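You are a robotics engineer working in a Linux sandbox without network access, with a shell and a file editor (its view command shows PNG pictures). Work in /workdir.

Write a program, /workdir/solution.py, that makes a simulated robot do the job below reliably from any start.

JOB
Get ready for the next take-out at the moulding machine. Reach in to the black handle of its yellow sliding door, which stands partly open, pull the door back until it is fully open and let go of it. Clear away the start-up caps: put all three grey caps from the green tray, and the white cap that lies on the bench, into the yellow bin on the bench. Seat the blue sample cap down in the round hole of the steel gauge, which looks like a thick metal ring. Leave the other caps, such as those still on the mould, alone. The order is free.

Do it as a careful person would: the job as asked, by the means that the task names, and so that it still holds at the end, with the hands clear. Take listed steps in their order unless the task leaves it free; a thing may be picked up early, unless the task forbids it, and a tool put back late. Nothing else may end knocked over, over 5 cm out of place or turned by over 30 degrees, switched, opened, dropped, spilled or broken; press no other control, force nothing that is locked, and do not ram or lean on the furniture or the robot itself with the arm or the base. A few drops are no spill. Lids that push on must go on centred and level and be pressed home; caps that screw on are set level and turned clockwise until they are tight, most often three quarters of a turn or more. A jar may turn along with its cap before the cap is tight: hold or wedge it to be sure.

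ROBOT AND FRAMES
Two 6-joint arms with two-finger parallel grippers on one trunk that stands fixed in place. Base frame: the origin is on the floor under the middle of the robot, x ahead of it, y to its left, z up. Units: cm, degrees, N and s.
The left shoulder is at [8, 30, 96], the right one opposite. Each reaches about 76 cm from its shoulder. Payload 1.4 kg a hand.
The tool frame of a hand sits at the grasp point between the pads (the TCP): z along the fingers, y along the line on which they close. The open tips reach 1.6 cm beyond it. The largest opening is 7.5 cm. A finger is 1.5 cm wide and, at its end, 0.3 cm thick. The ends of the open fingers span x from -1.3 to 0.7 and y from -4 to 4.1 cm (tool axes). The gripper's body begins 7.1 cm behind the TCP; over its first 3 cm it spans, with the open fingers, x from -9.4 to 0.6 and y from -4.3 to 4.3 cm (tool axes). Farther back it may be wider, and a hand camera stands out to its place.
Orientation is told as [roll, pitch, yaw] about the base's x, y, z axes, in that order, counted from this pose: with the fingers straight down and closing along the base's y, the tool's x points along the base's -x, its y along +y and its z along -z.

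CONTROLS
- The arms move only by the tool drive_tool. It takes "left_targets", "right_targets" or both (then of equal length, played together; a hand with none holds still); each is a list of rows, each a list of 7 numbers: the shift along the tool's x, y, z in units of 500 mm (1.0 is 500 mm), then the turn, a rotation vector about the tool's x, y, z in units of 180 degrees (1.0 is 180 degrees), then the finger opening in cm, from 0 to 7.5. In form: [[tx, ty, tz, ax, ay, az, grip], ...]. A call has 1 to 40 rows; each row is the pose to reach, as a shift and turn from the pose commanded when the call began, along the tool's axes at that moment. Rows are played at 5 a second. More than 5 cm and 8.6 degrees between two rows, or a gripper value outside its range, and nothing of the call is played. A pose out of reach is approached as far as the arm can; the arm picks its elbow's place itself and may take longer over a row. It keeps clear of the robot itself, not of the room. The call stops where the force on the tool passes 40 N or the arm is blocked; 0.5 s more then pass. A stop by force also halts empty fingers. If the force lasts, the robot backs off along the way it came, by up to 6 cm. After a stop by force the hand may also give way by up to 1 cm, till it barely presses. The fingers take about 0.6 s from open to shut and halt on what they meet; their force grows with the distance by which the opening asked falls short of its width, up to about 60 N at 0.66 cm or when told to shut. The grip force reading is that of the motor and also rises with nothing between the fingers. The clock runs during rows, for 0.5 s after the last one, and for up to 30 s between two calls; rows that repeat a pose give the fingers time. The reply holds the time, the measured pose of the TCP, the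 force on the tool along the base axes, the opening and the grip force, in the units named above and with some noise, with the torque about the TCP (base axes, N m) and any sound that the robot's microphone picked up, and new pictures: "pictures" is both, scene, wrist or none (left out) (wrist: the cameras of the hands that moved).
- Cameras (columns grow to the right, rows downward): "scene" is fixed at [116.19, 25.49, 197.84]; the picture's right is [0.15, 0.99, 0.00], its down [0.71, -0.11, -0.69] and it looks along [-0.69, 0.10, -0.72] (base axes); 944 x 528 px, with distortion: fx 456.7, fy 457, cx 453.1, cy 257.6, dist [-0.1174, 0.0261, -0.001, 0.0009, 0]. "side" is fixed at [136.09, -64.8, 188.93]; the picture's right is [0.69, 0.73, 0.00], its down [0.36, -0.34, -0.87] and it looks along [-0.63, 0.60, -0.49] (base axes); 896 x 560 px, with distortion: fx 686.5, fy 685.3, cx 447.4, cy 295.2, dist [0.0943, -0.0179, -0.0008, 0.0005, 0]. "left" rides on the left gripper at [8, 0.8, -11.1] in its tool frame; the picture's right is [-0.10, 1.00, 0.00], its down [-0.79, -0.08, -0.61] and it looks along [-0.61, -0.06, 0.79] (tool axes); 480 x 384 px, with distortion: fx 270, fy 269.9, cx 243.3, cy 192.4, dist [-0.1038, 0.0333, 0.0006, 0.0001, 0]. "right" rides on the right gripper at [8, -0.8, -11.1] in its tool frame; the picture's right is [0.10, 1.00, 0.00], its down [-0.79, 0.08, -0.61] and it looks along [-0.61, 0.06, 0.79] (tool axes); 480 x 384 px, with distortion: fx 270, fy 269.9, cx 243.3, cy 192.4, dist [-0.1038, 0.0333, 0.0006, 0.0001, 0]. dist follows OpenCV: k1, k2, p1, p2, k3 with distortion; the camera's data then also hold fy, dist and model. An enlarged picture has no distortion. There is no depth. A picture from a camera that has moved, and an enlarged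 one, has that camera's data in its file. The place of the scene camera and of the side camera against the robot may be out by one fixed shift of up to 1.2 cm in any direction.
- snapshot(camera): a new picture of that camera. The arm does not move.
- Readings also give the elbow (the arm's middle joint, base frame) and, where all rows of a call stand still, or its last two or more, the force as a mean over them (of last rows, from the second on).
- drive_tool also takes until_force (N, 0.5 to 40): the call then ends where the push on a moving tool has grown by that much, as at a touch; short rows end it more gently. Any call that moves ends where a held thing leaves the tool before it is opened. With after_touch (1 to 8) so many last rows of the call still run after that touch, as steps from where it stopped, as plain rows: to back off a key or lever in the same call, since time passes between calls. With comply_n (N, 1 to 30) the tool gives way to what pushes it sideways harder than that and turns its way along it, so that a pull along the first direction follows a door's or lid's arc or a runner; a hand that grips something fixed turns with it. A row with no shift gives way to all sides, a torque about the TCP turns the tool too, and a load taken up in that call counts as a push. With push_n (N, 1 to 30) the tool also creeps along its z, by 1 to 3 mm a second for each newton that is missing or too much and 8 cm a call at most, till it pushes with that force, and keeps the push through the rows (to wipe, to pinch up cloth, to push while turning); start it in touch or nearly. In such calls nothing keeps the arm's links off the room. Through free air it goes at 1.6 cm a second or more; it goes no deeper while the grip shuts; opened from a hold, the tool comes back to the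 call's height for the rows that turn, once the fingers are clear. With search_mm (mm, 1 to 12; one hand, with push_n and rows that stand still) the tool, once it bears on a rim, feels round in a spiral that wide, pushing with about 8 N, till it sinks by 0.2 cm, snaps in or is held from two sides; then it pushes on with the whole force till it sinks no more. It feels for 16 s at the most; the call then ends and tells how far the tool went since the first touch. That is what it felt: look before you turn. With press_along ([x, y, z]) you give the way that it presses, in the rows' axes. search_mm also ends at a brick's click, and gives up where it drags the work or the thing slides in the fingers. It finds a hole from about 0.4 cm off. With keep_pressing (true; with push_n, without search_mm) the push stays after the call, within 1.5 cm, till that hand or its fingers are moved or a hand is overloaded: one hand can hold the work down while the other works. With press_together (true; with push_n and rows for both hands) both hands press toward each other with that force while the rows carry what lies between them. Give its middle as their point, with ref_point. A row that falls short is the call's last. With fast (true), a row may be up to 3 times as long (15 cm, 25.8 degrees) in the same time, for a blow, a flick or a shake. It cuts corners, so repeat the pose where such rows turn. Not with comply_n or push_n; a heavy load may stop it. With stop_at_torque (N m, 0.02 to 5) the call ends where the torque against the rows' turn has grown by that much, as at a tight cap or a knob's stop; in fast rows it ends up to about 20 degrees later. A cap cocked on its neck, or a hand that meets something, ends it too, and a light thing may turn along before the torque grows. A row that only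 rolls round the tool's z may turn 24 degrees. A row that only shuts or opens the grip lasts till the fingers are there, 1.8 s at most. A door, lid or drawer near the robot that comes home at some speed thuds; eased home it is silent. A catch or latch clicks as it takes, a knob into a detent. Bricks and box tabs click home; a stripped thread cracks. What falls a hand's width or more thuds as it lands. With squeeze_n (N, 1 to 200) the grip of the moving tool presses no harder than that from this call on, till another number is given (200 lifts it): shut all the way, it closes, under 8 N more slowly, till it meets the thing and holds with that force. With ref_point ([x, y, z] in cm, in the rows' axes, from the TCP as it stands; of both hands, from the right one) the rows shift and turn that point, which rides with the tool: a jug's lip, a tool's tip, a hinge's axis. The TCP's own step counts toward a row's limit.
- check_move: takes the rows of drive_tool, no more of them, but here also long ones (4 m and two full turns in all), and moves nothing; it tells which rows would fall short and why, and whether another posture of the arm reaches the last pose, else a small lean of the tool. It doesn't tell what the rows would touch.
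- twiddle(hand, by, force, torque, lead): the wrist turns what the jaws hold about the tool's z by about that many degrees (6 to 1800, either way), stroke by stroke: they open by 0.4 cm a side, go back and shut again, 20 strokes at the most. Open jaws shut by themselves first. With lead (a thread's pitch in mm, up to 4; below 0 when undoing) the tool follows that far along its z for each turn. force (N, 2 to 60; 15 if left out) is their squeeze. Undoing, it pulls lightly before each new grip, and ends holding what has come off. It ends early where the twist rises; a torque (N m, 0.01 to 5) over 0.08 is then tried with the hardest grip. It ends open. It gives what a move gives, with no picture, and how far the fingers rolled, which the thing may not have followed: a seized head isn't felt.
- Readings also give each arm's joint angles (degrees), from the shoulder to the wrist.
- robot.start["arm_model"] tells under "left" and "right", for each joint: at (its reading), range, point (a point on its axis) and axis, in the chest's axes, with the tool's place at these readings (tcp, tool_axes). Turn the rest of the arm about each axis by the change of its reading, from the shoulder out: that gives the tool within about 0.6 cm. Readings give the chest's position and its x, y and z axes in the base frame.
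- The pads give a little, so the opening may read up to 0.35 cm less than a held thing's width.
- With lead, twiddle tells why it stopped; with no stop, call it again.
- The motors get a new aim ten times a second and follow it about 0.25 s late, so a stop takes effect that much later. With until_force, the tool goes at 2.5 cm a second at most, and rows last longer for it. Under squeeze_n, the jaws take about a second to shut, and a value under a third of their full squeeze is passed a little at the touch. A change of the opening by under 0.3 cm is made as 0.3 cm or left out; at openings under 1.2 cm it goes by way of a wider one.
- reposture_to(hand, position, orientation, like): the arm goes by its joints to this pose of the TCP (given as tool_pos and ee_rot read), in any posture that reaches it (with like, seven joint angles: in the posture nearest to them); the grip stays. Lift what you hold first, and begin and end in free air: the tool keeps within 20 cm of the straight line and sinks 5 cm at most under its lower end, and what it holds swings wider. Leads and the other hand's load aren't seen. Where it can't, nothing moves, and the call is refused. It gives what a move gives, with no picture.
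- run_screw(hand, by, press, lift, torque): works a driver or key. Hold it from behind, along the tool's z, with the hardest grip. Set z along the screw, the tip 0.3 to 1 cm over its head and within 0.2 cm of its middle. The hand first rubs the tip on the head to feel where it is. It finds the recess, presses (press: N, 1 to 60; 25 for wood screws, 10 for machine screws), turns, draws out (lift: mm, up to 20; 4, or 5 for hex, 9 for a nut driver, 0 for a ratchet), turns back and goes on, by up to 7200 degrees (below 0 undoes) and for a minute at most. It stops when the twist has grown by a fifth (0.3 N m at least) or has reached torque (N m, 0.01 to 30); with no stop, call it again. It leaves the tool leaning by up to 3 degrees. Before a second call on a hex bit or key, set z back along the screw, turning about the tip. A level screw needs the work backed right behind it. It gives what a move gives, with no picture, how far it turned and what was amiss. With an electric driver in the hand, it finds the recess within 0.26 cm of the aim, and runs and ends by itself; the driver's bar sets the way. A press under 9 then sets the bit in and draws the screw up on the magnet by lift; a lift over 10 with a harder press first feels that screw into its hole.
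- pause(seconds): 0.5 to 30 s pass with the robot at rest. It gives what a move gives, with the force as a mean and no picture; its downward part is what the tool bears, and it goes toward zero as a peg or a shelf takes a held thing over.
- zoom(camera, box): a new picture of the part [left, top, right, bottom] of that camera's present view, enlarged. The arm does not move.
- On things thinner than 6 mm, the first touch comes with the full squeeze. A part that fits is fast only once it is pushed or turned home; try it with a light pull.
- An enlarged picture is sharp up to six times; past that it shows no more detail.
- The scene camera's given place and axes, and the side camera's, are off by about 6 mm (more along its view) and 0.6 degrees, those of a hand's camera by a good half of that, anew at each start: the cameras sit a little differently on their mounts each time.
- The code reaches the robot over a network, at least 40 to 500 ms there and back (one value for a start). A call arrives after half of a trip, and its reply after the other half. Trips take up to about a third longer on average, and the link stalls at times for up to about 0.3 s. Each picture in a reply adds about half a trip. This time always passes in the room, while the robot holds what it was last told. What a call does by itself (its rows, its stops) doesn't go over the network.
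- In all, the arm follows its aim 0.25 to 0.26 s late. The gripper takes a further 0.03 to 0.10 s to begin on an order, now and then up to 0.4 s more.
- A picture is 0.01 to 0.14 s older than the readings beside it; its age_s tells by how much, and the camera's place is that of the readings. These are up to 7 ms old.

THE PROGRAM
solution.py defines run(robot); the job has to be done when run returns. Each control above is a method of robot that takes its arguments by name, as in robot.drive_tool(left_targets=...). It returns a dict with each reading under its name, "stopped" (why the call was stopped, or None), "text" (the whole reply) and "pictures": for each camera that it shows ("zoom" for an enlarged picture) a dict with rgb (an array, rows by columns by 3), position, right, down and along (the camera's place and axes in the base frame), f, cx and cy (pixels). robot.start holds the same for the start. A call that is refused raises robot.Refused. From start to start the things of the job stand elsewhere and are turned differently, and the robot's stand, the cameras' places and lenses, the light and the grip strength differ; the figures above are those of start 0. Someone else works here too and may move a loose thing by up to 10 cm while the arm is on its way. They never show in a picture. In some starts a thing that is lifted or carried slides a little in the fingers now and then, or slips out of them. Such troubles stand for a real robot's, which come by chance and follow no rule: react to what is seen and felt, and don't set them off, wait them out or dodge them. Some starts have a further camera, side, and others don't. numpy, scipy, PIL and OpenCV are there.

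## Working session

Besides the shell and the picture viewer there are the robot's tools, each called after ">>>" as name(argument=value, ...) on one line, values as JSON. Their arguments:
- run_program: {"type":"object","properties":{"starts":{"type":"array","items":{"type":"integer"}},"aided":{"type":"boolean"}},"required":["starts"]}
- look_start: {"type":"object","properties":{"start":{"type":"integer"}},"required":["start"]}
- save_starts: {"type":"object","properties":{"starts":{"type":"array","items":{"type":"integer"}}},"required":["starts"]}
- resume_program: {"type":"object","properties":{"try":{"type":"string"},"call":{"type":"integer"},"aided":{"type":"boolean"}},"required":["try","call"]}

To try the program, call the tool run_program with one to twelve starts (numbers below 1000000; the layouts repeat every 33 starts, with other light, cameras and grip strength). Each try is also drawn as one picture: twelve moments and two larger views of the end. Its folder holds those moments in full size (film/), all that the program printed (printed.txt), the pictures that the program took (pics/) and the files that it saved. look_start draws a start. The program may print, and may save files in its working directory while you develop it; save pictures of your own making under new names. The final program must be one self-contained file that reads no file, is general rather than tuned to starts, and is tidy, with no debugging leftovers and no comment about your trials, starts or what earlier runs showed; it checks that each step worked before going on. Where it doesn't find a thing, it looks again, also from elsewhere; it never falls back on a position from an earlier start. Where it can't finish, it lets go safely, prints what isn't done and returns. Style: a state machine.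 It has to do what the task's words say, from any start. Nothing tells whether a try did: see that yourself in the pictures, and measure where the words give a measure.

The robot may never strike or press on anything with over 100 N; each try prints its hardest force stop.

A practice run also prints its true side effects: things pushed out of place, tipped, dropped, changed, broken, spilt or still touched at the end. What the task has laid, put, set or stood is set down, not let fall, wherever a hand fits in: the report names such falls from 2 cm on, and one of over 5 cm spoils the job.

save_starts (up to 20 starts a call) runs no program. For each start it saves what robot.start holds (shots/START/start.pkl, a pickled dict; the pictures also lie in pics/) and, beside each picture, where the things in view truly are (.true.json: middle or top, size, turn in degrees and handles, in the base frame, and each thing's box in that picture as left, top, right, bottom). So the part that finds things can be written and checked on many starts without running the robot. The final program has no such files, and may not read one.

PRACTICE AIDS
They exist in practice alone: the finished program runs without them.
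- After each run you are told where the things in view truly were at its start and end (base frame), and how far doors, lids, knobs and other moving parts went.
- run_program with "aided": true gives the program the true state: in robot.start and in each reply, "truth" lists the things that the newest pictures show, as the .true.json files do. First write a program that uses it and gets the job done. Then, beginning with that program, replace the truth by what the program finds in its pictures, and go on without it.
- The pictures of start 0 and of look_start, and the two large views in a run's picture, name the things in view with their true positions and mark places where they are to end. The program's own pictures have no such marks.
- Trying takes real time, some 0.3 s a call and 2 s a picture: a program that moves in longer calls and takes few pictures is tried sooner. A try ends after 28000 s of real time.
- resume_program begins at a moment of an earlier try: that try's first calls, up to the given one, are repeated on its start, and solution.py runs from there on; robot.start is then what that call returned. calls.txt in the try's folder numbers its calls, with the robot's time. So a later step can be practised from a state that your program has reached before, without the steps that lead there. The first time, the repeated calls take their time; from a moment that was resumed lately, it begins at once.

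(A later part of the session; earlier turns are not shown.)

>>> run_program(starts=[108,124,101,118,141,157,161,134,154,174,190,194], aided=true)

```text
start 108: the program ran to its end; ended at 397 s after 167 calls; force stops 0; side effects: none; picture: runs/026_start108/film.png
truly, at the start (base frame, cm): yellow safety door middle [26.4, 45.6, 151.0], slid to 50.0 (shut 0.0, open 82.0); ribbed cap middle [60.2, 12.5, 75.7], turned 0.0 degrees; yellow regrind bin middle [76.3, -20.8, 79.0], turned -55.0 degrees; ribbed cap middle [66.7, 12.8, 75.7], turned 40.0 degrees; ribbed cap middle [60.4, 6.0, 75.7], turned 80.0 degrees; ribbed cap middle [54.7, 36.2, 75.3], turned 42.0 degrees; bore of the cup gauge top [72.2, 26.0, 74.4], turned 0.0 degrees; ribbed cap middle [57.4, -22.6, 75.3], turned 160.0 degrees; cup gauge middle [72.2, 26.0, 75.0], turned 0.0 degrees; green cap tray middle [70.2, 7.0, 75.7], turned 0.0 degrees
truly, at the end (base frame, cm): yellow safety door middle [-5.6, 45.6, 151.0], slid to 82.0 (shut 0.0, open 82.0); ribbed cap middle [72.9, -14.8, 78.3], turned 3.0 degrees; yellow regrind bin middle [76.1, -20.8, 79.0], turned -55.0 degrees; ribbed cap middle [73.6, -14.4, 80.9], turned 11.0 degrees; ribbed cap middle [72.6, -17.0, 75.7], turned 77.0 degrees; ribbed cap middle [72.1, 25.7, 75.8], turned -19.0 degrees; bore of the cup gauge top [72.1, 25.7, 74.4], turned 0.0 degrees; ribbed cap middle [75.7, -22.6, 75.7], turned -172.0 degrees
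truly, parts that move: yellow safety door slides from 0 (shut) to 820 (open) mm: 500 at the start, 500 to 820 on the way, 820 at the end; left bench drawer slides from 0 (shut) to 360 (open) mm: 0 at the start, 0 to 0 on the way, 0 at the end

start 124: the program ran to its end; ended at 423 s after 186 calls; force stops 0; side effects: none; picture: runs/026_start124/film.png
truly, at the start (base frame, cm): yellow safety door middle [26.4, 45.6, 151.0], slid to 50.0 (shut 0.0, open 82.0); ribbed cap middle [56.4, 12.5, 75.7], turned 0.0 degrees; yellow regrind bin middle [74.9, -23.4, 79.0], turned 8.0 degrees; ribbed cap middle [62.9, 12.8, 75.7], turned 40.0 degrees; ribbed cap middle [56.6, 6.0, 75.7], turned 80.0 degrees; ribbed cap middle [64.7, 35.7, 75.3], turned -86.0 degrees; bore of the cup gauge top [68.4, 26.0, 74.4], turned 0.0 degrees; ribbed cap middle [57.7, -17.7, 75.3], turned 162.0 degrees; cup gauge middle [68.4, 26.0, 75.0], turned 0.0 degrees; green cap tray middle [66.4, 7.0, 75.7], turned 0.0 degrees
truly, at the end (base frame, cm): yellow safety door middle [-5.6, 45.6, 151.0], slid to 82.0 (shut 0.0, open 82.0); ribbed cap middle [71.3, -19.8, 78.3], turned -19.0 degrees; yellow regrind bin middle [74.9, -23.4, 79.0], turned 8.0 degrees; ribbed cap middle [74.3, -27.5, 75.7], turned 94.0 degrees; ribbed cap middle [71.4, -20.2, 75.7], turned 61.0 degrees; ribbed cap middle [68.5, 25.8, 75.8], turned -163.0 degrees; bore of the cup gauge top [68.5, 25.8, 74.4], turned 0.0 degrees; ribbed cap middle [79.3, -20.3, 75.7], turned 37.0 degrees
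truly, parts that move: yellow safety door slides from 0 (shut) to 820 (open) mm: 500 at the start, 500 to 820 on the way, 820 at the end; left bench drawer slides from 0 (shut) to 360 (open) mm: 0 at the start, 0 to 0 on the way, 0 at the end
Setback in insert_sample: the cap does not go into the hole
Setback in grip_handle: the handle is not to be seen
Setback in pull_door: the door has not stayed at its stop
Setback in grip_handle: the arm cannot follow the door
Setback in grip_handle: the arm cannot follow the door
Setback in grip_handle: the arm cannot follow the door
Setback in grip_handle: the arm cannot follow the door
Setback in grip_handle: the arm cannot follow the door
Setback in grip_handle: the arm cannot follow the door
Setback in grip_handle: the arm cannot follow the door
Setback in grip_handle: the arm cannot follow the door
Setback in grip_handle: the arm cannot follow the door
Setback in grip_handle: the arm cannot follow the door
Not done: pull the door fully open

start 101: the program ran to its end; ended at 395 s after 150 calls; force stops 0; side effects: none; picture: runs/026_start101/film.png
truly, at the start (base frame, cm): yellow safety door middle [6.4, 55.6, 151.0], slid to 50.0 (shut 0.0, open 82.0); ribbed cap middle [47.0, 17.7, 75.7], turned 0.0 degrees; yellow regrind bin middle [73.5, -14.5, 79.0], turned 171.0 degrees; ribbed cap middle [53.5, 18.0, 75.7], turned 40.0 degrees; ribbed cap middle [47.2, 11.2, 75.7], turned 80.0 degrees; ribbed cap middle [41.7, 30.4, 75.3], turned 23.0 degrees; bore of the cup gauge top [59.0, 31.2, 74.4], turned 0.0 degrees; ribbed cap middle [34.7, -4.9, 75.3], turned -166.0 degrees; cup gauge middle [59.0, 31.2, 75.0], turned 0.0 degrees; green cap tray middle [57.0, 12.2, 75.7], turned 0.0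 degrees; left bench drawer middle [65.0, -6.7, 61.6], slid to 0.0 (shut 0.0, open 36.0)
truly, at the end (base frame, cm): yellow safety door middle [-25.6, 55.6, 151.0], slid to 82.0 (shut 0.0, open 82.0); ribbed cap middle [70.5, -10.6, 78.3], turned -40.0 degrees; yellow regrind bin middle [72.7, -14.6, 79.0], turned 172.0 degrees; ribbed cap middle [71.5, -18.4, 75.7], turned 68.0 degrees; ribbed cap middle [69.6, -12.8, 75.7], turned 34.0 degrees; ribbed cap middle [59.0, 31.4, 75.8], turned 34.0 degrees; bore of the cup gauge top [58.9, 31.4, 74.4], turned 0.0 degrees; ribbed cap middle [79.1, -15.1, 75.7], turned -104.0 degrees
truly, parts that move: yellow safety door slides from 0 (shut) to 820 (open) mm: 500 at the start, 500 to 820 on the way, 820 at the end; left bench drawer slides from 0 (shut) to 360 (open) mm: 0 at the start, 0 to 0 on the way, 0 at the end; bench scale tare button slides from 0 (shut) to 2 (open) mm: -0 at the start, -0 to -0 on the way, -0 at the end; mould cleaner spray button slides from 0 (shut) to 3 (open) mm: -0 at the start, -0 to -0 on the way, -0 at the end

start 118: the program ran to its end; ended at 327 s after 160 calls; force stops 0; side effects: none; picture: runs/026_start118/film.png
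truly, at the start (base frame, cm): yellow safety door middle [1.4, 70.6, 151.0], slid to 50.0 (shut 0.0, open 82.0); ribbed cap middle [36.7, 37.5, 75.7], turned 0.0 degrees; yellow regrind bin middle [64.3, 3.2, 79.0], turned -132.0 degrees; ribbed cap middle [43.2, 37.8, 75.7], turned 40.0 degrees; ribbed cap middle [36.9, 31.0, 75.7], turned 80.0 degrees; ribbed cap middle [34.5, 54.1, 75.3], turned 24.0 degrees; bore of the cup gauge top [48.7, 51.0, 74.4], turned 0.0 degrees; ribbed cap middle [40.9, 9.8, 75.3], turned -29.0 degrees; green cap tray middle [46.7, 32.0, 75.7], turned 0.0 degrees; cup gauge middle [48.7, 51.0, 75.0], turned 0.0 degrees; left bench drawer middle [60.0, 8.3, 61.6], slid to 0.0 (shut 0.0, open 36.0)
truly, at the end (base frame, cm): yellow safety door middle [-30.6, 70.6, 151.0], slid to 82.0 (shut 0.0, open 82.0); ribbed cap middle [59.3, -1.1, 75.7], turned 25.0 degrees; yellow regrind bin middle [64.3, 3.2, 79.0], turned -132.0 degrees; ribbed cap middle [65.6, -1.2, 75.7], turned 55.0 degrees; ribbed cap middle [67.6, 8.8, 75.7], turned 43.0 degrees; ribbed cap middle [48.7, 51.0, 75.8], turned 20.0 degrees; bore of the cup gauge top [48.7, 51.1, 74.4], turned 0.0 degrees; ribbed cap middle [61.9, 4.2, 75.7], turned -57.0 degrees; green cap tray middle [46.7, 32.0, 75.7], turned 0.0 degrees
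truly, parts that move: yellow safety door slides from 0 (shut) to 820 (open) mm: 500 at the start, 500 to 820 on the way, 820 at the end; left bench drawer slides from 0 (shut) to 360 (open) mm: 0 at the start, 0 to 0 on the way, 0 at the end; bench scale tare button slides from 0 (shut) to 2 (open) mm: -0 at the start, -0 to -0 on the way, -0 at the end

start 141: the program ran to its end; ended at 487 s after 216 calls; force stops 0; side effects: ribbed cap was let fall 2 cm into its place; picture: runs/026_start141/film.png
truly, at the start (base frame, cm): yellow safety door middle [26.4, 45.6, 151.0], slid to 50.0 (shut 0.0, open 82.0); ribbed cap middle [60.2, 12.5, 75.7], turned 0.0 degrees; yellow regrind bin middle [76.3, -20.8, 79.0], turned -55.0 degrees; ribbed cap middle [66.7, 12.8, 75.7], turned 40.0 degrees; ribbed cap middle [60.4, 6.0, 75.7], turned 80.0 degrees; ribbed cap middle [54.7, 36.2, 75.3], turned 42.0 degrees; bore of the cup gauge top [72.2, 26.0, 74.4], turned 0.0 degrees; ribbed cap middle [57.4, -22.6, 75.3], turned 160.0 degrees; cup gauge middle [72.2, 26.0, 75.0], turned 0.0 degrees; green cap tray middle [70.2, 7.0, 75.7], turned 0.0 degrees
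truly, at the end (base frame, cm): yellow safety door middle [-5.6, 45.6, 151.0], slid to 82.0 (shut 0.0, open 82.0); ribbed cap middle [75.3, -13.3, 77.0], turned 10.0 degrees; yellow regrind bin middle [76.1, -20.9, 79.0], turned -55.0 degrees; ribbed cap middle [77.4, -24.9, 75.7], turned 13.0 degrees; ribbed cap middle [76.1, -18.5, 75.7], turned 88.0 degrees; ribbed cap middle [73.4, 26.9, 75.8], turned -44.0 degrees; bore of the cup gauge top [73.4, 26.9, 74.4], turned 12.0 degrees; ribbed cap middle [71.8, -20.9, 77.1], turned -136.0 degrees
truly, parts that move: yellow safety door slides from 0 (shut) to 820 (open) mm: 500 at the start, 500 to 820 on the way, 820 at the end; left bench drawer slides from 0 (shut) to 360 (open) mm: 0 at the start, 0 to 0 on the way, 0 at the end
Setback in pick_sample: the hand is held back
Setback in insert_sample: the cap does not go into the hole
Setback in insert_sample: the cap does not go into the hole
Setback in insert_sample: the cap does not go into the hole

start 157: the program ran to its end; ended at 433 s after 193 calls; force stops 0; side effects: none; picture: runs/026_start157/film.png
truly, at the start (base frame, cm): yellow safety door middle [26.4, 45.6, 151.0], slid to 50.0 (shut 0.0, open 82.0); ribbed cap middle [56.4, 12.5, 75.7], turned 0.0 degrees; yellow regrind bin middle [74.9, -23.4, 79.0], turned 8.0 degrees; ribbed cap middle [62.9, 12.8, 75.7], turned 40.0 degrees; ribbed cap middle [56.6, 6.0, 75.7], turned 80.0 degrees; ribbed cap middle [64.7, 35.7, 75.3], turned -86.0 degrees; bore of the cup gauge top [68.4, 26.0, 74.4], turned 0.0 degrees; ribbed cap middle [57.7, -17.7, 75.3], turned 162.0 degrees; cup gauge middle [68.4, 26.0, 75.0], turned 0.0 degrees; green cap tray middle [66.4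, 7.0, 75.7], turned 0.0 degrees
truly, at the end (base frame, cm): yellow safety door middle [-5.6, 45.6, 151.0], slid to 82.0 (shut 0.0, open 82.0); ribbed cap middle [71.9, -20.3, 75.7], turned -28.0 degrees; yellow regrind bin middle [74.9, -23.4, 79.0], turned 8.0 degrees; ribbed cap middle [78.6, -18.5, 75.7], turned -133.0 degrees; ribbed cap middle [75.0, -27.8, 75.7], turned 71.0 degrees; ribbed cap middle [68.4, 26.2, 75.8], turned -144.0 degrees; bore of the cup gauge top [68.4, 26.2, 74.4], turned 0.0 degrees; ribbed cap middle [72.5, -27.4, 78.3], turned 158.0 degrees
truly, parts that move: yellow safety door slides from 0 (shut) to 820 (open) mm: 500 at the start, 500 to 820 on the way, 820 at the end; left bench drawer slides from 0 (shut) to 360 (open) mm: 0 at the start, 0 to 0 on the way, 0 at the end
Setback in pick_start_up_cap: no grasp for the cap where it is now

start 161: the program ran to its end; ended at 470 s after 191 calls; force stops 0; side effects: ribbed cap was let fall 2 cm into its place; picture: runs/026_start161/film.png
truly, at the start (base frame, cm): yellow safety door middle [21.4, 60.6, 151.0], slid to 50.0 (shut 0.0, open 82.0); ribbed cap middle [62.0, 20.4, 75.7], turned 0.0 degrees; yellow regrind bin middle [73.6, -7.1, 79.0], turned -4.0 degrees; ribbed cap middle [68.5, 20.7, 75.7], turned 40.0 degrees; ribbed cap middle [62.2, 13.9, 75.7], turned 80.0 degrees; ribbed cap middle [61.5, 47.4, 75.3], turned -45.0 degrees; bore of the cup gauge top [74.0, 33.9, 74.4], turned 0.0 degrees; ribbed cap middle [50.0, -13.9, 75.3], turned 0.0 degrees; cup gauge middle [74.0, 33.9, 75.0], turned 0.0 degrees; green cap tray middle [72.0, 14.9, 75.7], turned 0.0 degrees
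truly, at the end (base frame, cm): yellow safety door middle [-10.6, 60.6, 151.0], slid to 82.0 (shut 0.0, open 82.0); ribbed cap middle [70.5, -2.3, 77.0], turned -33.0 degrees; yellow regrind bin middle [73.6, -7.1, 79.0], turned -4.0 degrees; ribbed cap middle [69.2, -7.3, 75.7], turned -21.0 degrees; ribbed cap middle [74.3, -11.2, 75.7], turned 114.0 degrees; ribbed cap middle [73.9, 34.2, 75.8], turned -56.0 degrees; bore of the cup gauge top [73.9, 34.2, 74.4], turned 1.0 degrees; ribbed cap middle [78.1, -5.7, 75.7], turned 70.0 degrees
truly, parts that move: yellow safety door slides from 0 (shut) to 820 (open) mm: 500 at the start, 500 to 820 on the way, 820 at the end; left bench drawer slides from 0 (shut) to 360 (open) mm: 0 at the start, 0 to 0 on the way, 0 at the end
Setback in pick_start_up_cap: the cap is no longer at its place

start 134: the program ran to its end; ended at 343 s after 151 calls; force stops 0; side effects: ribbed cap was let fall 2 cm into its place; ribbed cap was let fall 3 cm into its place; picture: runs/026_start134/film.png
truly, at the start (base frame, cm): yellow safety door middle [6.4, 55.6, 151.0], slid to 50.0 (shut 0.0, open 82.0); ribbed cap middle [47.0, 17.7, 75.7], turned 0.0 degrees; yellow regrind bin middle [73.5, -14.5, 79.0], turned 171.0 degrees; ribbed cap middle [53.5, 18.0, 75.7], turned 40.0 degrees; ribbed cap middle [47.2, 11.2, 75.7], turned 80.0 degrees; ribbed cap middle [41.7, 30.4, 75.3], turned 23.0 degrees; bore of the cup gauge top [59.0, 31.2, 74.4], turned 0.0 degrees; ribbed cap middle [34.7, -4.9, 75.3], turned -166.0 degrees; cup gauge middle [59.0, 31.2, 75.0], turned 0.0 degrees; green cap tray middle [57.0, 12.2, 75.7], turned 0.0 degrees; left bench drawer middle [65.0, -6.7, 61.6],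 slid to 0.0 (shut 0.0, open 36.0)
truly, at the end (base frame, cm): yellow safety door middle [-25.6, 55.6, 151.0], slid to 82.0 (shut 0.0, open 82.0); ribbed cap middle [78.1, -19.6, 75.7], turned 18.0 degrees; yellow regrind bin middle [72.0, -14.5, 79.0], turned 173.0 degrees; ribbed cap middle [71.4, -18.6, 75.7], turned 104.0 degrees; ribbed cap middle [69.8, -12.3, 75.7], turned 41.0 degrees; ribbed cap middle [59.0, 31.3, 75.8], turned 35.0 degrees; bore of the cup gauge top [59.0, 31.3, 74.4], turned 0.0 degrees; ribbed cap middle [66.4, -17.5, 77.1], turned 103.0 degrees
truly, parts that move: yellow safety door slides from 0 (shut) to 820 (open) mm: 500 at the start, 500 to 820 on the way, 820 at the end; left bench drawer slides from 0 (shut) to 360 (open) mm: 0 at the start, 0 to 0 on the way, 0 at the end; bench scale tare button slides from 0 (shut) to 2 (open) mm: -0 at the start, -0 to -0 on the way, -0 at the end; mould cleaner spray button slides from 0 (shut) to 3 (open) mm: -0 at the start, -0 to -0 on the way, -0 at the end

start 154: the program ran to its end; ended at 330 s after 152 calls; force stops 0; side effects: ribbed cap was let fall 2 cm into its place; ribbed cap was let fall 2 cm into its place; picture: runs/026_start154/film.png
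truly, at the start (base frame, cm): yellow safety door middle [1.4, 70.6, 151.0], slid to 50.0 (shut 0.0, open 82.0); ribbed cap middle [47.4, 37.5, 75.7], turned 0.0 degrees; yellow regrind bin middle [75.8, 6.1, 79.0], turned 152.0 degrees; ribbed cap middle [53.9, 37.8, 75.7], turned 40.0 degrees; ribbed cap middle [47.6, 31.0, 75.7], turned 80.0 degrees; ribbed cap middle [46.8, 61.3, 75.3], turned 162.0 degrees; bore of the cup gauge top [59.4, 51.0, 74.4], turned 0.0 degrees; ribbed cap middle [41.3, -0.7, 75.3], turned 113.0 degrees; green cap tray middle [57.4, 32.0, 75.7], turned 0.0 degrees; cup gauge middle [59.4, 51.0, 75.0], turned 0.0 degrees; left bench drawer middle [60.0, 8.3, 61.6], slid to 0.0 (shut 0.0, open 36.0)
truly, at the end (base frame, cm): yellow safety door middle [-30.6, 70.6, 151.0], slid to 82.0 (shut 0.0, open 82.0); ribbed cap middle [67.6, 5.2, 77.5], turned 73.0 degrees; yellow regrind bin middle [75.5, 6.2, 79.0], turned 153.0 degrees; ribbed cap middle [76.2, 5.0, 75.7], turned 92.0 degrees; ribbed cap middle [71.3, 4.6, 77.1], turned 103.0 degrees; ribbed cap middle [59.3, 51.2, 75.8], turned 102.0 degrees; bore of the cup gauge top [59.3, 51.2, 74.4], turned 0.0 degrees; ribbed cap middle [76.9, 10.7, 76.9], turned 133.0 degrees
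truly, parts that move: yellow safety door slides from 0 (shut) to 820 (open) mm: 500 at the start, 500 to 820 on the way, 820 at the end; left bench drawer slides from 0 (shut) to 360 (open) mm: 0 at the start, 0 to 0 on the way, 0 at the end; mould cleaner spray button slides from 0 (shut) to 3 (open) mm: -0 at the start, -0 to -0 on the way, -0 at the end; bench scale tare button slides from 0 (shut) to 2 (open) mm: -0 at the start, -0 to -0 on the way, -0 at the end; right bench drawer slides from 0 (shut) to 360 (open) mm: 0 at the start, 0 to 0 on the way, 0 at the end

start 174: the program ran to its end; ended at 403 s after 167 calls; force stops 0; side effects: none; picture: runs/026_start174/film.png
truly, at the start (base frame, cm): yellow safety door middle [26.4, 45.6, 151.0], slid to 50.0 (shut 0.0, open 82.0); ribbed cap middle [60.2, 12.5, 75.7], turned 0.0 degrees; yellow regrind bin middle [76.3, -20.8, 79.0], turned -55.0 degrees; ribbed cap middle [66.7, 12.8, 75.7], turned 40.0 degrees; ribbed cap middle [60.4, 6.0, 75.7], turned 80.0 degrees; ribbed cap middle [54.7, 36.2, 75.3], turned 42.0 degrees; bore of the cup gauge top [72.2, 26.0, 74.4], turned 0.0 degrees; ribbed cap middle [57.4, -22.6, 75.3], turned 160.0 degrees; cup gauge middle [72.2, 26.0, 75.0], turned 0.0 degrees; green cap tray middle [70.2, 7.0, 75.7], turned 0.0 degrees
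truly, at the end (base frame, cm): yellow safety door middle [-5.6, 45.6, 151.0], slid to 82.0 (shut 0.0, open 82.0); ribbed cap middle [74.7, -14.5, 76.9], turned 0.0 degrees; yellow regrind bin middle [76.2, -20.9, 79.0], turned -55.0 degrees; ribbed cap middle [75.5, -23.0, 75.7], turned 37.0 degrees; ribbed cap middle [71.3, -19.0, 75.7], turned 74.0 degrees; ribbed cap middle [72.2, 26.1, 75.8], turned -12.0 degrees; bore of the cup gauge top [72.2, 26.1, 74.4], turned 0.0 degrees; ribbed cap middle [75.4, -13.4, 79.4], turned -168.0 degrees
truly, parts that move: yellow safety door slides from 0 (shut) to 820 (open) mm: 500 at the start, 500 to 820 on the way, 820 at the end; left bench drawer slides from 0 (shut) to 360 (open) mm: 0 at the start, 0 to 0 on the way, 0 at the end
Setback in pick_sample: the hand is held back

start 190: the program ran to its end; ended at 407 s after 163 calls; force stops 0; side effects: none; picture: runs/026_start190/film.png
truly, at the start (base frame, cm): yellow safety door middle [26.4, 45.6, 151.0], slid to 50.0 (shut 0.0, open 82.0); ribbed cap middle [56.4, 12.5, 75.7], turned 0.0 degrees; yellow regrind bin middle [74.9, -23.4, 79.0], turned 8.0 degrees; ribbed cap middle [62.9, 12.8, 75.7], turned 40.0 degrees; ribbed cap middle [56.6, 6.0, 75.7], turned 80.0 degrees; ribbed cap middle [64.7, 35.7, 75.3], turned -86.0 degrees; bore of the cup gauge top [68.4, 26.0, 74.4], turned 0.0 degrees; ribbed cap middle [57.7, -17.7, 75.3], turned 162.0 degrees; cup gauge middle [68.4, 26.0, 75.0], turned 0.0 degrees; green cap tray middle [66.4, 7.0, 75.7], turned 0.0 degrees
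truly, at the end (base frame, cm): yellow safety door middle [-5.6, 45.6, 151.0], slid to 82.0 (shut 0.0, open 82.0); ribbed cap middle [72.7, -26.6, 75.7], turned -20.0 degrees; yellow regrind bin middle [74.9, -23.4, 79.0], turned 8.0 degrees; ribbed cap middle [80.2, -25.4, 75.7], turned 88.0 degrees; ribbed cap middle [71.6, -20.6, 75.7], turned 58.0 degrees; ribbed cap middle [68.4, 26.2, 75.8], turned -84.0 degrees; bore of the cup gauge top [68.4, 26.2, 74.4], turned 0.0 degrees; ribbed cap middle [78.0, -18.4, 75.7], turned 51.0 degrees
truly, parts that move: yellow safety door slides from 0 (shut) to 820 (open) mm: 500 at the start, 500 to 820 on the way, 820 at the end; left bench drawer slides from 0 (shut) to 360 (open) mm: 0 at the start, 0 to 0 on the way, 0 at the end

start 194: the program ran to its end; ended at 425 s after 181 calls; force stops 0; side effects: ribbed cap was let fall 3 cm into its place; ribbed cap was let fall 4 cm into its place; picture: runs/026_start194/film.png
truly, at the start (base frame, cm): yellow safety door middle [21.4, 60.6, 151.0], slid to 50.0 (shut 0.0, open 82.0); ribbed cap middle [62.0, 20.4, 75.7], turned 0.0 degrees; yellow regrind bin middle [73.6, -7.1, 79.0], turned -4.0 degrees; ribbed cap middle [68.5, 20.7, 75.7], turned 40.0 degrees; ribbed cap middle [62.2, 13.9, 75.7], turned 80.0 degrees; ribbed cap middle [61.5, 47.4, 75.3], turned -45.0 degrees; bore of the cup gauge top [74.0, 33.9, 74.4], turned 0.0 degrees; ribbed cap middle [50.0, -13.9, 75.3], turned 0.0 degrees; cup gauge middle [74.0, 33.9, 75.0], turned 0.0 degrees; green cap tray middle [72.0, 14.9, 75.7], turned 0.0 degrees
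truly, at the end (base frame, cm): yellow safety door middle [-10.6, 60.6, 151.0], slid to 82.0 (shut 0.0, open 82.0); ribbed cap middle [73.2, -3.4, 75.7], turned -82.0 degrees; yellow regrind bin middle [73.6, -7.1, 79.0], turned -4.0 degrees; ribbed cap middle [66.7, -7.8, 75.7], turned -39.0 degrees; ribbed cap middle [73.2, -11.1, 75.7], turned 120.0 degrees; ribbed cap middle [74.1, 34.0, 75.8], turned -49.0 degrees; bore of the cup gauge top [74.1, 34.0, 74.4], turned 0.0 degrees; ribbed cap middle [78.9, -12.0, 75.7], turned 64.0 degrees
truly, parts that move: yellow safety door slides from 0 (shut) to 820 (open) mm: 500 at the start, 500 to 820 on the way, 820 at the end; left bench drawer slides from 0 (shut) to 360 (open) mm: 0 at the start, 0 to 0 on the way, 0 at the end; mould cleaner spray button slides from 0 (shut) to 3 (open) mm: -0 at the start, -0 to -0 on the way, -0 at the end
```

```bash
cd /workdir; ls; ls runs | tail -20; wc -l parts/*
```

```text
build.py
fingers.pkl
mont.py
parts
pics
rows.npy
runs
shots
solution.py
src
start0
t.py
tab.py
tr.sh
v
025_start113
025_start118
025_start121
025_start124
025_start127
025_start128
025_start130
025_start99
026_start101
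026_start108
026_start118
026_start124
026_start134
026_start141
026_start154
026_start157
026_start161
026_start174
026_start190
026_start194
   262 parts/1_geometry.py
   463 parts/2_vision.py
   105 parts/3_door.py
   293 parts/4_scene.py
    93 parts/5_arm.py
   317 parts/6_plan.py
   535 parts/7_job.py
  2068 total
```

```bash
cd /workdir; cat parts/7_job*
```

```text
# ----------------------------------------------------------------------------- the job

START_UP_CAPS = 4
TASKS = {"caps": "put the three grey caps and the white cap into the bin",
         "sample": "seat the blue cap in the gauge",
         "door": "pull the door fully open"}
PATIENCE = 12                           # setbacks after which a task is given up
DOOR_LOOKOUTS = (((36, 26, 114), 42, 65), ((30, 28, 116), 65, 70), ((42, 22, 116), 30, 72))


def nearest_side(point):
    return min(SIDES, key=lambda side: length(SHOULDER[side] - point))


class Setback(Exception):
    """A step did not work out."""


class Job:
    """The state machine.  Each state is a method that returns the next state, or None at the end."""

    def __init__(self, robot):
        self.robot = robot
        self.arms = {side: Arm(robot, side) for side in SIDES}
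        self.scene = Scene(robot.start, self.arms)
        self.side, self.task, self.cap, self.grip, self.seat = "right", "door", None, None, None
        self.done, self.setbacks = set(), Counter()
        self.delivered, self.inspections, self.relayed = 0, 0, set()
        self.fumbles = 0                # setbacks since the cap in the hand was taken
        self.first_places = {}

    def run(self):
        state = self.begin
        while state:
            try:
                state = state()
            except (Setback, self.robot.Refused) as trouble:
                print(f"Setback in {state.__name__}: {trouble}")
                self.setbacks.update((self.task, self.cap))
                self.fumbles += 1
                state = self.recover if self.setbacks[self.task] < 2 * PATIENCE else None
        for task in TASKS:
            if task not in self.done:
                print("Not done:", TASKS[task])

    # ------------------------------------------------------------------------- moving and looking

    @property
    def arm(self):
        return self.arms[self.side]

    @property
    def planner(self):
        return Planner(self.scene, self.side)

    @property
    def hand(self):
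        return self.scene.hands[self.side].pose

    @property
    def held(self):
        """The pose of the cap in the hand, if there is one."""
        return self.scene.held.own if self.scene.held else None

    def travel(self, goal, opening=None, skip=()):
        """Take the hand to a pose along a clear way."""
        self.arm.anchor()
        legs = self.planner.route(goal, max(self.arm.gap, opening or 0), self.held, skip)
        if legs is None:
            raise Setback("no clear way")
        for part in [[leg] for leg in legs] if self.scene.held else [legs]:
            free = self.arm.follow(part, grip=opening)
            self.check_hold()
            if not free:
                raise Setback("the arm was stopped on its way")
        if length(place(goal - self.hand)) > 3.0:
            raise Setback("the hand is held back")

    def slide(self, *poses, step=1.0):
        """Take the hand straight from pose to pose, close to things."""
        path = self.planner.line(poses)
        if path is None:
            raise Setback("out of reach")
        if not self.arm.follow([path], step, free=False):
            raise Setback("the arm was stopped close to its goal")

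    def settle(self, goal, tolerance, tries=1):
        """Correct the last millimetres to a pose."""
        for _ in range(tries):
            if length(place(goal - self.hand)) > tolerance and (path := self.planner.line([goal])) is not None:
                self.arm.follow([path], 1.0)

    def rise(self, *heights):
        self.slide(*(self.planner.lifted(self.hand, height) for height in heights))

    def park(self):
        if np.abs(self.arm.joints - PARK[self.side]).max() > 5:
            self.travel(self.scene.hands[self.side].pose_at(PARK[self.side]))

    def use(self, side):
        """Work with one arm, the other being out of the way."""
        if side != self.side:
            self.park()
            self.side = side

    def view(self):
        return self.scene.view(self.side, self.robot.snapshot(camera=self.side)["pictures"][self.side])

    def look(self, focus=None):
        self.scene.observe(self.view(), focus)

    def look_at(self, thing, distance=27.0):
        """Look at a thing from above, and from other sides if it does not show; tells whether it is seen."""
        for aside in (0, 35, -35):
            goal = self.planner.lookout(thing.place + thing.shape.height / 2 * UP, self.arm.gap, self.held, distance, aside)
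            if goal is not None:
                self.travel(goal)
                self.look(thing)
                if thing.seen or thing.lost:
                    break
        return thing.seen

    def check_on(self, cap, distance=27.0):
        """Tell by a close look whether a cap is there, and write it off if it is not."""
        if not self.look_at(cap, distance):
            cap.lost = True
            self.scene.decoys.append(cap.place)
        return cap.seen

    def survey(self):
        """Look at the bench with the fixed cameras."""
        x0, x1, y0, y1 = WORK_AREA
        corners = block((x0, x1), (y0, min(y1, self.scene.door.wall)), (BENCH, BENCH + BIN.height))
        for name, picture in self.robot.start["pictures"].items():
            if name not in SIDES:
                pixels = np.clip(View(picture, self.scene.cameras[name]).project(corners), 0, picture["rgb"].shape[1::-1])
                box = np.r_[pixels.min(0), pixels.max(0)].astype(int).tolist()
                self.scene.observe(self.scene.view(name, self.robot.zoom(camera=name, box=box)["pictures"]["zoom"]))

    def seek(self, find, name):
        """What find() gives, after looking with the fixed cameras and then all over the bench if it gives nothing."""
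        if not find():
            self.park()
            self.survey()
        spots = [np.array([x, y, BENCH]) for y in (52, 32, 12, -6, -24) for x in (38, 62) if y < self.scene.door.wall - 5]
        for spot in spots:
            if find():
                break
            if not self.scene.held:
                self.use(nearest_side(spot))
            if (goal := self.planner.lookout(spot, self.arm.gap, self.held, 33.0)) is not None:
                self.travel(goal)
                self.look()
        if not find():
            self.setbacks[self.task] += PATIENCE // 3
            raise Setback(f"{name} is not to be seen")
        return find()

    def known(self, kind):
        return self.seek(lambda: self.scene.one(kind), f"the {kind}")

    def check_hold(self):
        """Make sure that a cap in the hand is still there."""
        if self.scene.held and not self.grip.gaps[0] < self.arm.gap < self.grip.gaps[1]:
            self.cap = self.scene.let_go(self.side)
            self.cap.fallen = True
            raise Setback("the cap has slipped from the fingers")

    def release(self):
        self.check_hold()
        self.arm.open(self.grip.released)
        return self.scene.let_go(self.side)

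    # ------------------------------------------------------------------------- states: the whole

    def begin(self):
        for name, picture in sorted(self.robot.start["pictures"].items(), key=lambda item: item[0] in SIDES):
            self.scene.observe(self.scene.view(name, picture))
        return self.find_door

    def find_door(self):
        """The door also tells where the machine is, so it is sought first."""
        self.use("left")
        for at, heading, lean in DOOR_LOOKOUTS:
            self.travel(pose(at, hand_axes(heading, lean)))
            if self.scene.door.observe(self.view()):
                self.first_places.setdefault("door", self.scene.door.place)
                for thing in self.scene.things:
                    thing.lost |= thing.place[1] > self.scene.door.wall - 2
                return self.choose
        raise Setback("the door is not to be seen")

    def choose(self):
        if not self.scene.door.found:
            return self.find_door if self.setbacks["door"] < 3 else self.finish
        for self.task, state in zip(TASKS, (self.find_start_up_cap, self.pick_sample, self.grip_handle)):
            if self.task not in self.done and self.setbacks[self.task] < PATIENCE:
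                return state
        self.task = "end"
        return self.inspect if self.setbacks["end"] < 3 else None

    def recover(self):
        """Get clear of whatever the hand is close to, and go on."""
        self.arm.relax()
        if self.task == "door" and self.scene.door.found:
            self.leave_handle()
        elif not self.scene.held and self.arm.grip < PINCHES[0].opening:
            self.arm.open(min(self.arm.gap + 1.5, WIDEST))
        if self.hand[2, 3] < BENCH + BIN.height + 3:
            self.rise(2.0, min(BENCH + BIN.height + 4 - self.hand[2, 3], 11.0) + 1)
        self.check_hold()
        if not self.scene.held:
            return self.choose
        if self.setbacks[self.task] >= PATIENCE or self.fumbles >= 3:
            return self.set_aside if self.fumbles < 7 else self.lower_cap
        return self.deliver if self.task == "caps" else self.offer_sample

    def inspect(self):
        """Make sure that the work on the bench still holds."""
        self.park()
        self.survey()
        self.inspections += 1
        before, gauge, blue = set(self.done), self.scene.one("gauge"), self.scene.one("blue")
        if gauge and blue and not gauge.holds(blue.place, -3.0):
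            self.done.discard("sample")
        for cap in self.scene.all("plain") if self.scene.most_in_bin < START_UP_CAPS else []:
            self.use(nearest_side(cap.place))
            if self.check_on(cap):
                self.done.discard("caps")
                self.delivered = min(self.delivered, START_UP_CAPS - 1)
        return self.choose if self.done != before and self.inspections < 3 else self.finish

    def lower_cap(self):
        """The last resort with a cap in the hand: let it down where the hand is, as far as there is room."""
        points = np.vstack([carry(self.hand @ self.held, CAP_POINTS), carry(self.hand, hand_points(self.grip.released))])
        self.settle(shifted(self.hand, min(self.planner.rise_needed(points[None], 0.5)[0], 0) * UP), 0.3)
        self.release()
        return self.recover

    def finish(self):
        self.park()

    # ------------------------------------------------------------------------- states: taking a cap

    def cleared(self):
        return max(self.delivered, self.scene.most_in_bin) >= START_UP_CAPS

    def find_start_up_cap(self):
        """Choose the cap to take next: a sure one that has given no trouble, from the tray's middle outward."""
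        box = self.known("bin")
        if self.cap in self.scene.all("plain") and self.cap.fallen and not self.cap.seen and not box.holds(self.cap.place):
            self.check_on(self.cap, 32.0)
        for cap in self.scene.all("plain"):
            if box.holds(cap.place):                # it has slipped from the fingers over the bin
                self.scene.leave_in_bin(cap, cap.place)
                self.delivered += 1
        self.seek(lambda: self.cleared() or self.scene.one("plain"), "a start-up cap")
        if self.cleared():
            self.done.add("caps")
            return self.choose
        middle = (self.scene.one("tray") or box).place
        self.cap = min(self.scene.all("plain"), key=lambda cap: (self.setbacks[cap] // 2, cap.doubtful, length(cap.place - middle)))
        return self.pick_start_up_cap

    def pick_start_up_cap(self):
        """Take the cap with the arm and grip that get it into the bin most easily."""
        options = []
        grips = [CLASP] + PINCHES if self.cap.fallen else PINCHES
        for side in sorted(SIDES, key=lambda side: length(SHOULDER[side] - self.cap.place) - 8 * (side == self.side)):
            planner = Planner(self.scene, side)
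            for wish, grip in product(((15.0, 0.3), (38.0, 2.0)), grips):
                cost, heading, lean = planner.grasp(self.cap, grip, *wish)
                if cost < 45 and not (options and min(options)[0] < 7):
                    drop = planner.drop(inverse(grip.pose(np.zeros(3), heading, lean)), grip.released)[0]
                    blind = 40 * (self.cap.fallen and grip is not CLASP)
                    options.append((cost + min(drop, 55 - lean / 8) + blind, side, grip, (lean, 2.0)))
        if not options:
            self.use(nearest_side(self.cap.place))
            self.check_on(self.cap)
            raise Setback("no grasp for the cap")
        _, side, self.grip, wish = min(options)
        self.use(side)
        self.take(wish)
        return self.deliver

    def pick_sample(self):
        side, self.cap = nearest_side(self.known("gauge").place), self.known("blue")
        if self.scene.sample_rise() < np.inf:
            self.use(side)
            return self.press_sample
        self.grip = HIGH_CLASP._replace(depth=0.45) if self.scene.perched(self.cap.place) else HIGH_CLASP
        wish = (15.0, 0.3, self.scene.one("gauge"))
        if Planner(self.scene, side).grasp(self.cap, self.grip, *wish)[0] > 45 and self.cap.seen:
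            return self.free_sample
        self.use(side)
        self.take(wish)
        return self.offer_sample

    def free_sample(self):
        """Take the blue cap in any way from a place where it cannot be clasped for seating."""
        cost, side, self.grip = min((Planner(self.scene, side).grasp(self.cap, grip)[0], side, grip)
                                    for side in SIDES for grip in [CLASP] + PINCHES)
        if cost > 45:
            self.check_on(self.cap)
            raise Setback("no grasp for the cap")
        self.use(side)
        self.take(())
        return self.set_aside

    def take(self, wish):
        """Grasp the chosen cap, looking again at each step nearer, and lift it."""
        cap, grip = self.cap, self.grip
        if not self.check_on(cap):
            raise Setback("the cap is no longer at its place")
        for _ in range(4):
            planned, (cost, heading, lean) = cap.place, self.planner.grasp(cap, grip, *wish)
            if cost > 50:
                raise Setback("no grasp for the cap where it is now")
            above = self.planner.lifted(grip.pose(cap.place, heading, lean), 4.5)
            self.travel(above, grip.opening)
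            self.look(cap)
            if not cap.seen:
                if not self.check_on(cap):
                    raise Setback("the cap is no longer at its place")
                self.travel(above)
            if length(cap.place - planned) < 1.0:
                break
        else:
            raise Setback("the cap's place is not sure")
        goal = grip.pose(cap.place, heading, lean)
        self.slide(self.planner.lifted(goal, 2.5), goal, step=0.7)
        self.settle(goal, 0.15, 2)
        if self.hand[2, 3] - goal[2, 3] > 0.5:
            cap.fallen = True
            raise Setback("the fingers do not get down beside the cap")
        self.arm.shut(grip.squeeze)
        if not grip.gaps[0] < self.arm.gap < grip.gaps[1]:
            raise Setback("the fingers have missed the cap")
        self.scene.take(cap, self.side, grip.aside)
        self.fumbles = 0
        self.rise(2.0, 4.5)
        self.check_hold()

    # ------------------------------------------------------------------------- states: clearing caps away

    def deliver(self):
        box = self.known("bin")
        if self.scene.held not in self.relayed and self.other_arm_is_better():
            return self.set_aside
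        if not self.look_at(box, 30.0):
            raise Setback("the bin is no longer at its place")
        for _ in range(3):
            planned, held = box.pose, self.held
            cost, goal = self.planner.drop(held, self.grip.released, 1.0 + 0.35 * self.fumbles)
            if cost > 150:
                raise Setback("no way into the bin")
            self.travel(self.planner.lifted(goal, SHAFT[-1]))
            self.look(box)
            if box.lost:
                raise Setback("the bin is no longer at its place")
            if length(carry(box.pose, BIN.plan) - carry(planned, BIN.plan)).max() + length(place(self.held - held)) < 0.8:
                break
        goal = box.pose @ inverse(planned) @ goal
        self.slide(*(self.planner.lifted(goal, height) for height in SHAFT[-2:0:-1]), goal)
        fall = (carry(self.hand @ self.held, MIDDLE) - MIDDLE)[0, 2] - BENCH - BIN.floor
        rim = BIN.clearance(carry(inverse(box.pose) @ self.hand, hand_points(self.grip.released))).min()
        if fall > 4.3 and self.hand[2, 3] - goal[2, 3] > 0.6 and rim < 0.7:
            raise Setback("the hand does not get down into the bin")
        cap = self.release()
        self.scene.leave_in_bin(cap, cap.place)
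        self.delivered += 1
        self.rise(*SHAFT[1:])
        self.look()
        return self.choose

    def other_arm_is_better(self):
        """Whether this arm can hardly set a cap down in the bin, while the other one can."""
        own = self.planner.drop(self.held, self.grip.released)[0]
        other = Planner(self.scene, self.planner.other)
        return own > 45 and any(other.drop(inverse(grip.pose(np.zeros(3), 0, 38)), grip.released)[0] < own - 15
                                for grip in PINCHES)

    def set_aside(self):
        """Stand the cap on the bench, in easy reach of the arm that is to take it next."""
        self.relayed.add(self.scene.held)
        if self.task == "sample":
            taker = nearest_side(self.scene.one("gauge").place) if self.scene.one("gauge") else self.side
        else:
            taker = self.planner.other if self.scene.one("bin") and self.other_arm_is_better() else self.side
        for _ in range(2):
            goal = self.planner.stand(self.held, self.grip.released, SHOULDER[taker], 55.0)
            if goal is None:
                raise Setback("no place to stand the cap")
            self.travel(self.planner.lifted(goal, 6.0))
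            self.look()
            if self.planner.room(goal[None], self.grip.released, self.held)[0] > 0.5:
                break
        self.slide(self.planner.lifted(goal, 3.0), goal, step=0.7)
        self.release()
        self.rise(2.5, 5.0)
        return self.choose

    # ------------------------------------------------------------------------- states: the sample cap

    def seating(self):
        return self.planner.seating(self.held, *self.seat)

    def offer_sample(self):
        """Bring the cap close over the gauge, canted."""
        gauge = self.known("gauge")
        if not self.look_at(gauge, 25.0):
            raise Setback("the gauge is no longer at its place")
        home = self.first_places.setdefault("gauge", gauge.place)
        for _ in range(3):
            planned, self.seat = gauge.place, self.planner.seat(self.held, home)
            if self.seat is None:
                raise Setback("no way into the gauge")
            self.travel(self.planner.lifted(self.seating()[0], 2.5))
            self.look(gauge)
            if not gauge.seen:
                raise Setback("the gauge is no longer at its place")
            if length(gauge.place - planned) < 1.5:
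                break
        return self.insert_sample

    def insert_sample(self):
        gauge = self.scene.one("gauge")
        self.slide(self.seating()[0], step=0.5)
        self.check_hold()
        self.look(gauge)
        if not (gauge.seen and self.scene.held.seen):
            raise Setback("the cap and the gauge are not both to be seen")
        stages = self.seating()
        if length(place(stages[0] - self.hand)) > 1.0:
            raise Setback("the cap is not over the hole")
        self.slide(stages[1], step=0.3)
        self.settle(stages[1], 0.15)
        way, firmness = spin(2, sum(self.seat))[:, 0], 1 + 0.15 * self.fumbles
        forces = [firmness * (along * way - down * UP) for *_, along, down in SEATING]
        self.slide(*map(self.planner.pressing, stages[2:], forces[2:]), step=0.35)
        self.check_hold()
        gauge.loosen((1.0, 1.0, 0))
        self.look(gauge)
        if carry(self.hand @ self.held, CAP.plan)[:, 2].max() > gauge.place[2] + GAUGE.height - 0.3:
            raise Setback("the cap does not go into the hole")
        self.arm.relax()
        self.release()
        self.rise(2.0, 5.0)
        return self.check_sample

    def check_sample(self):
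        """Measure from close by, and from other sides if need be, that the cap stands on the floor of the hole."""
        gauge = self.known("gauge")
        self.look(gauge)
        for aside in (0, 30, -30):
            if (goal := self.planner.lookout(gauge.place + UP, self.arm.gap, None, 20.0, aside)) is not None:
                self.travel(goal)
                self.scene.put(self.cap, self.cap.pose, 1.0)
                self.look(gauge)
                if gauge.seen and self.cap.seen and abs(self.scene.sample_rise()) < 0.4:
                    self.done.add("sample")
                    return self.choose
        raise Setback("the cap is not seated")

    def press_sample(self):
        """Push a cap that is in the hole down onto its floor with the shut fingers."""
        goal = self.planner.press(self.cap)
        self.travel(self.planner.lifted(goal, 6.0), 0.0)
        self.look(self.cap)
        if self.scene.sample_rise() < np.inf:
            goal = self.planner.press(self.cap)
            self.slide(self.planner.lifted(goal, 3.5), shifted(goal, -2.0 * UP), step=0.5)
            self.scene.put(self.cap, self.cap.pose, 1.0)
            self.arm.relax()
            self.rise(3.0, 7.0)
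        self.arm.open(WIDEST)
        return self.check_sample

    # ------------------------------------------------------------------------- states: the door

    def grip_handle(self):
        self.use("left")
        door, goal = self.scene.door, self.planner.pull()
        if goal is None:
            raise Setback("the arm cannot follow the door")
        on_door = inverse(door.pose) @ goal
        for back in (17.0, 8.0):
            self.travel(pose(door.place) @ on_door @ pose((0, 0, -back)), HANDLE_OPENING)
            if not door.observe(self.view()):
                door.found = False
                raise Setback("the handle is not to be seen")
        goal = pose(door.place) @ on_door
        self.slide(goal @ pose((0, 0, -4.0)), goal)
        self.settle(goal, 0.25)
        self.arm.shut(40.0)
        if not HANDLE_GAPS[0] < self.arm.gap < HANDLE_GAPS[1]:
            raise Setback("the fingers have missed the handle")
        return self.pull_door

    def pull_door(self):
        """Pull in short steps until the hand no longer follows and the force has risen well over the door's drag."""
        arm, door = self.arm, self.scene.door
        start, handle, drag, stalls = arm.pose[0, 3], door.place, [20.0], 1
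        while True:
            before, step = arm.pose[0, 3], 0.45 if stalls else 0.9
            free = arm.drive([shifted(arm.aim, (-step * share, 0, 0)) for share in (0.5, 1.0)])
            door.reset(pose(handle + (arm.pose[0, 3] - start, 0, 0)), 1.0)
            stalls = stalls + 1 if before - arm.pose[0, 3] < 0.7 * step else 0
            if not HANDLE_GAPS[0] < arm.gap < HANDLE_GAPS[1]:
                raise Setback("the handle has slipped from the fingers")
            if not free or stalls and arm.force[0] > np.median(drag) + (11 if stalls > 1 else 17):
                break
            if joint_room(solve_arm(self.side, arm.aim)) < -1:
                raise Setback("the arm cannot follow the door any further")
            drag += [] if stalls else [arm.force[0]]
        arm.relax()
        stop = self.hand[0, 3]
        self.leave_handle()
        if not door.observe(self.view()) or door.place[0] > stop + 1.5:
            raise Setback("the door has not stayed at its stop")
        if stop > self.first_places["door"][0] - 8:
            raise Setback("the door does not move")
        self.done.add("door")
        return self.choose

    def leave_handle(self):
        if length(place(self.hand)[:2] - self.scene.door.place[:2]) < 5:
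            self.arm.open(HANDLE_OPENING)
            self.slide(self.planner.retreat())


def run(robot):
    Job(robot).run()
```

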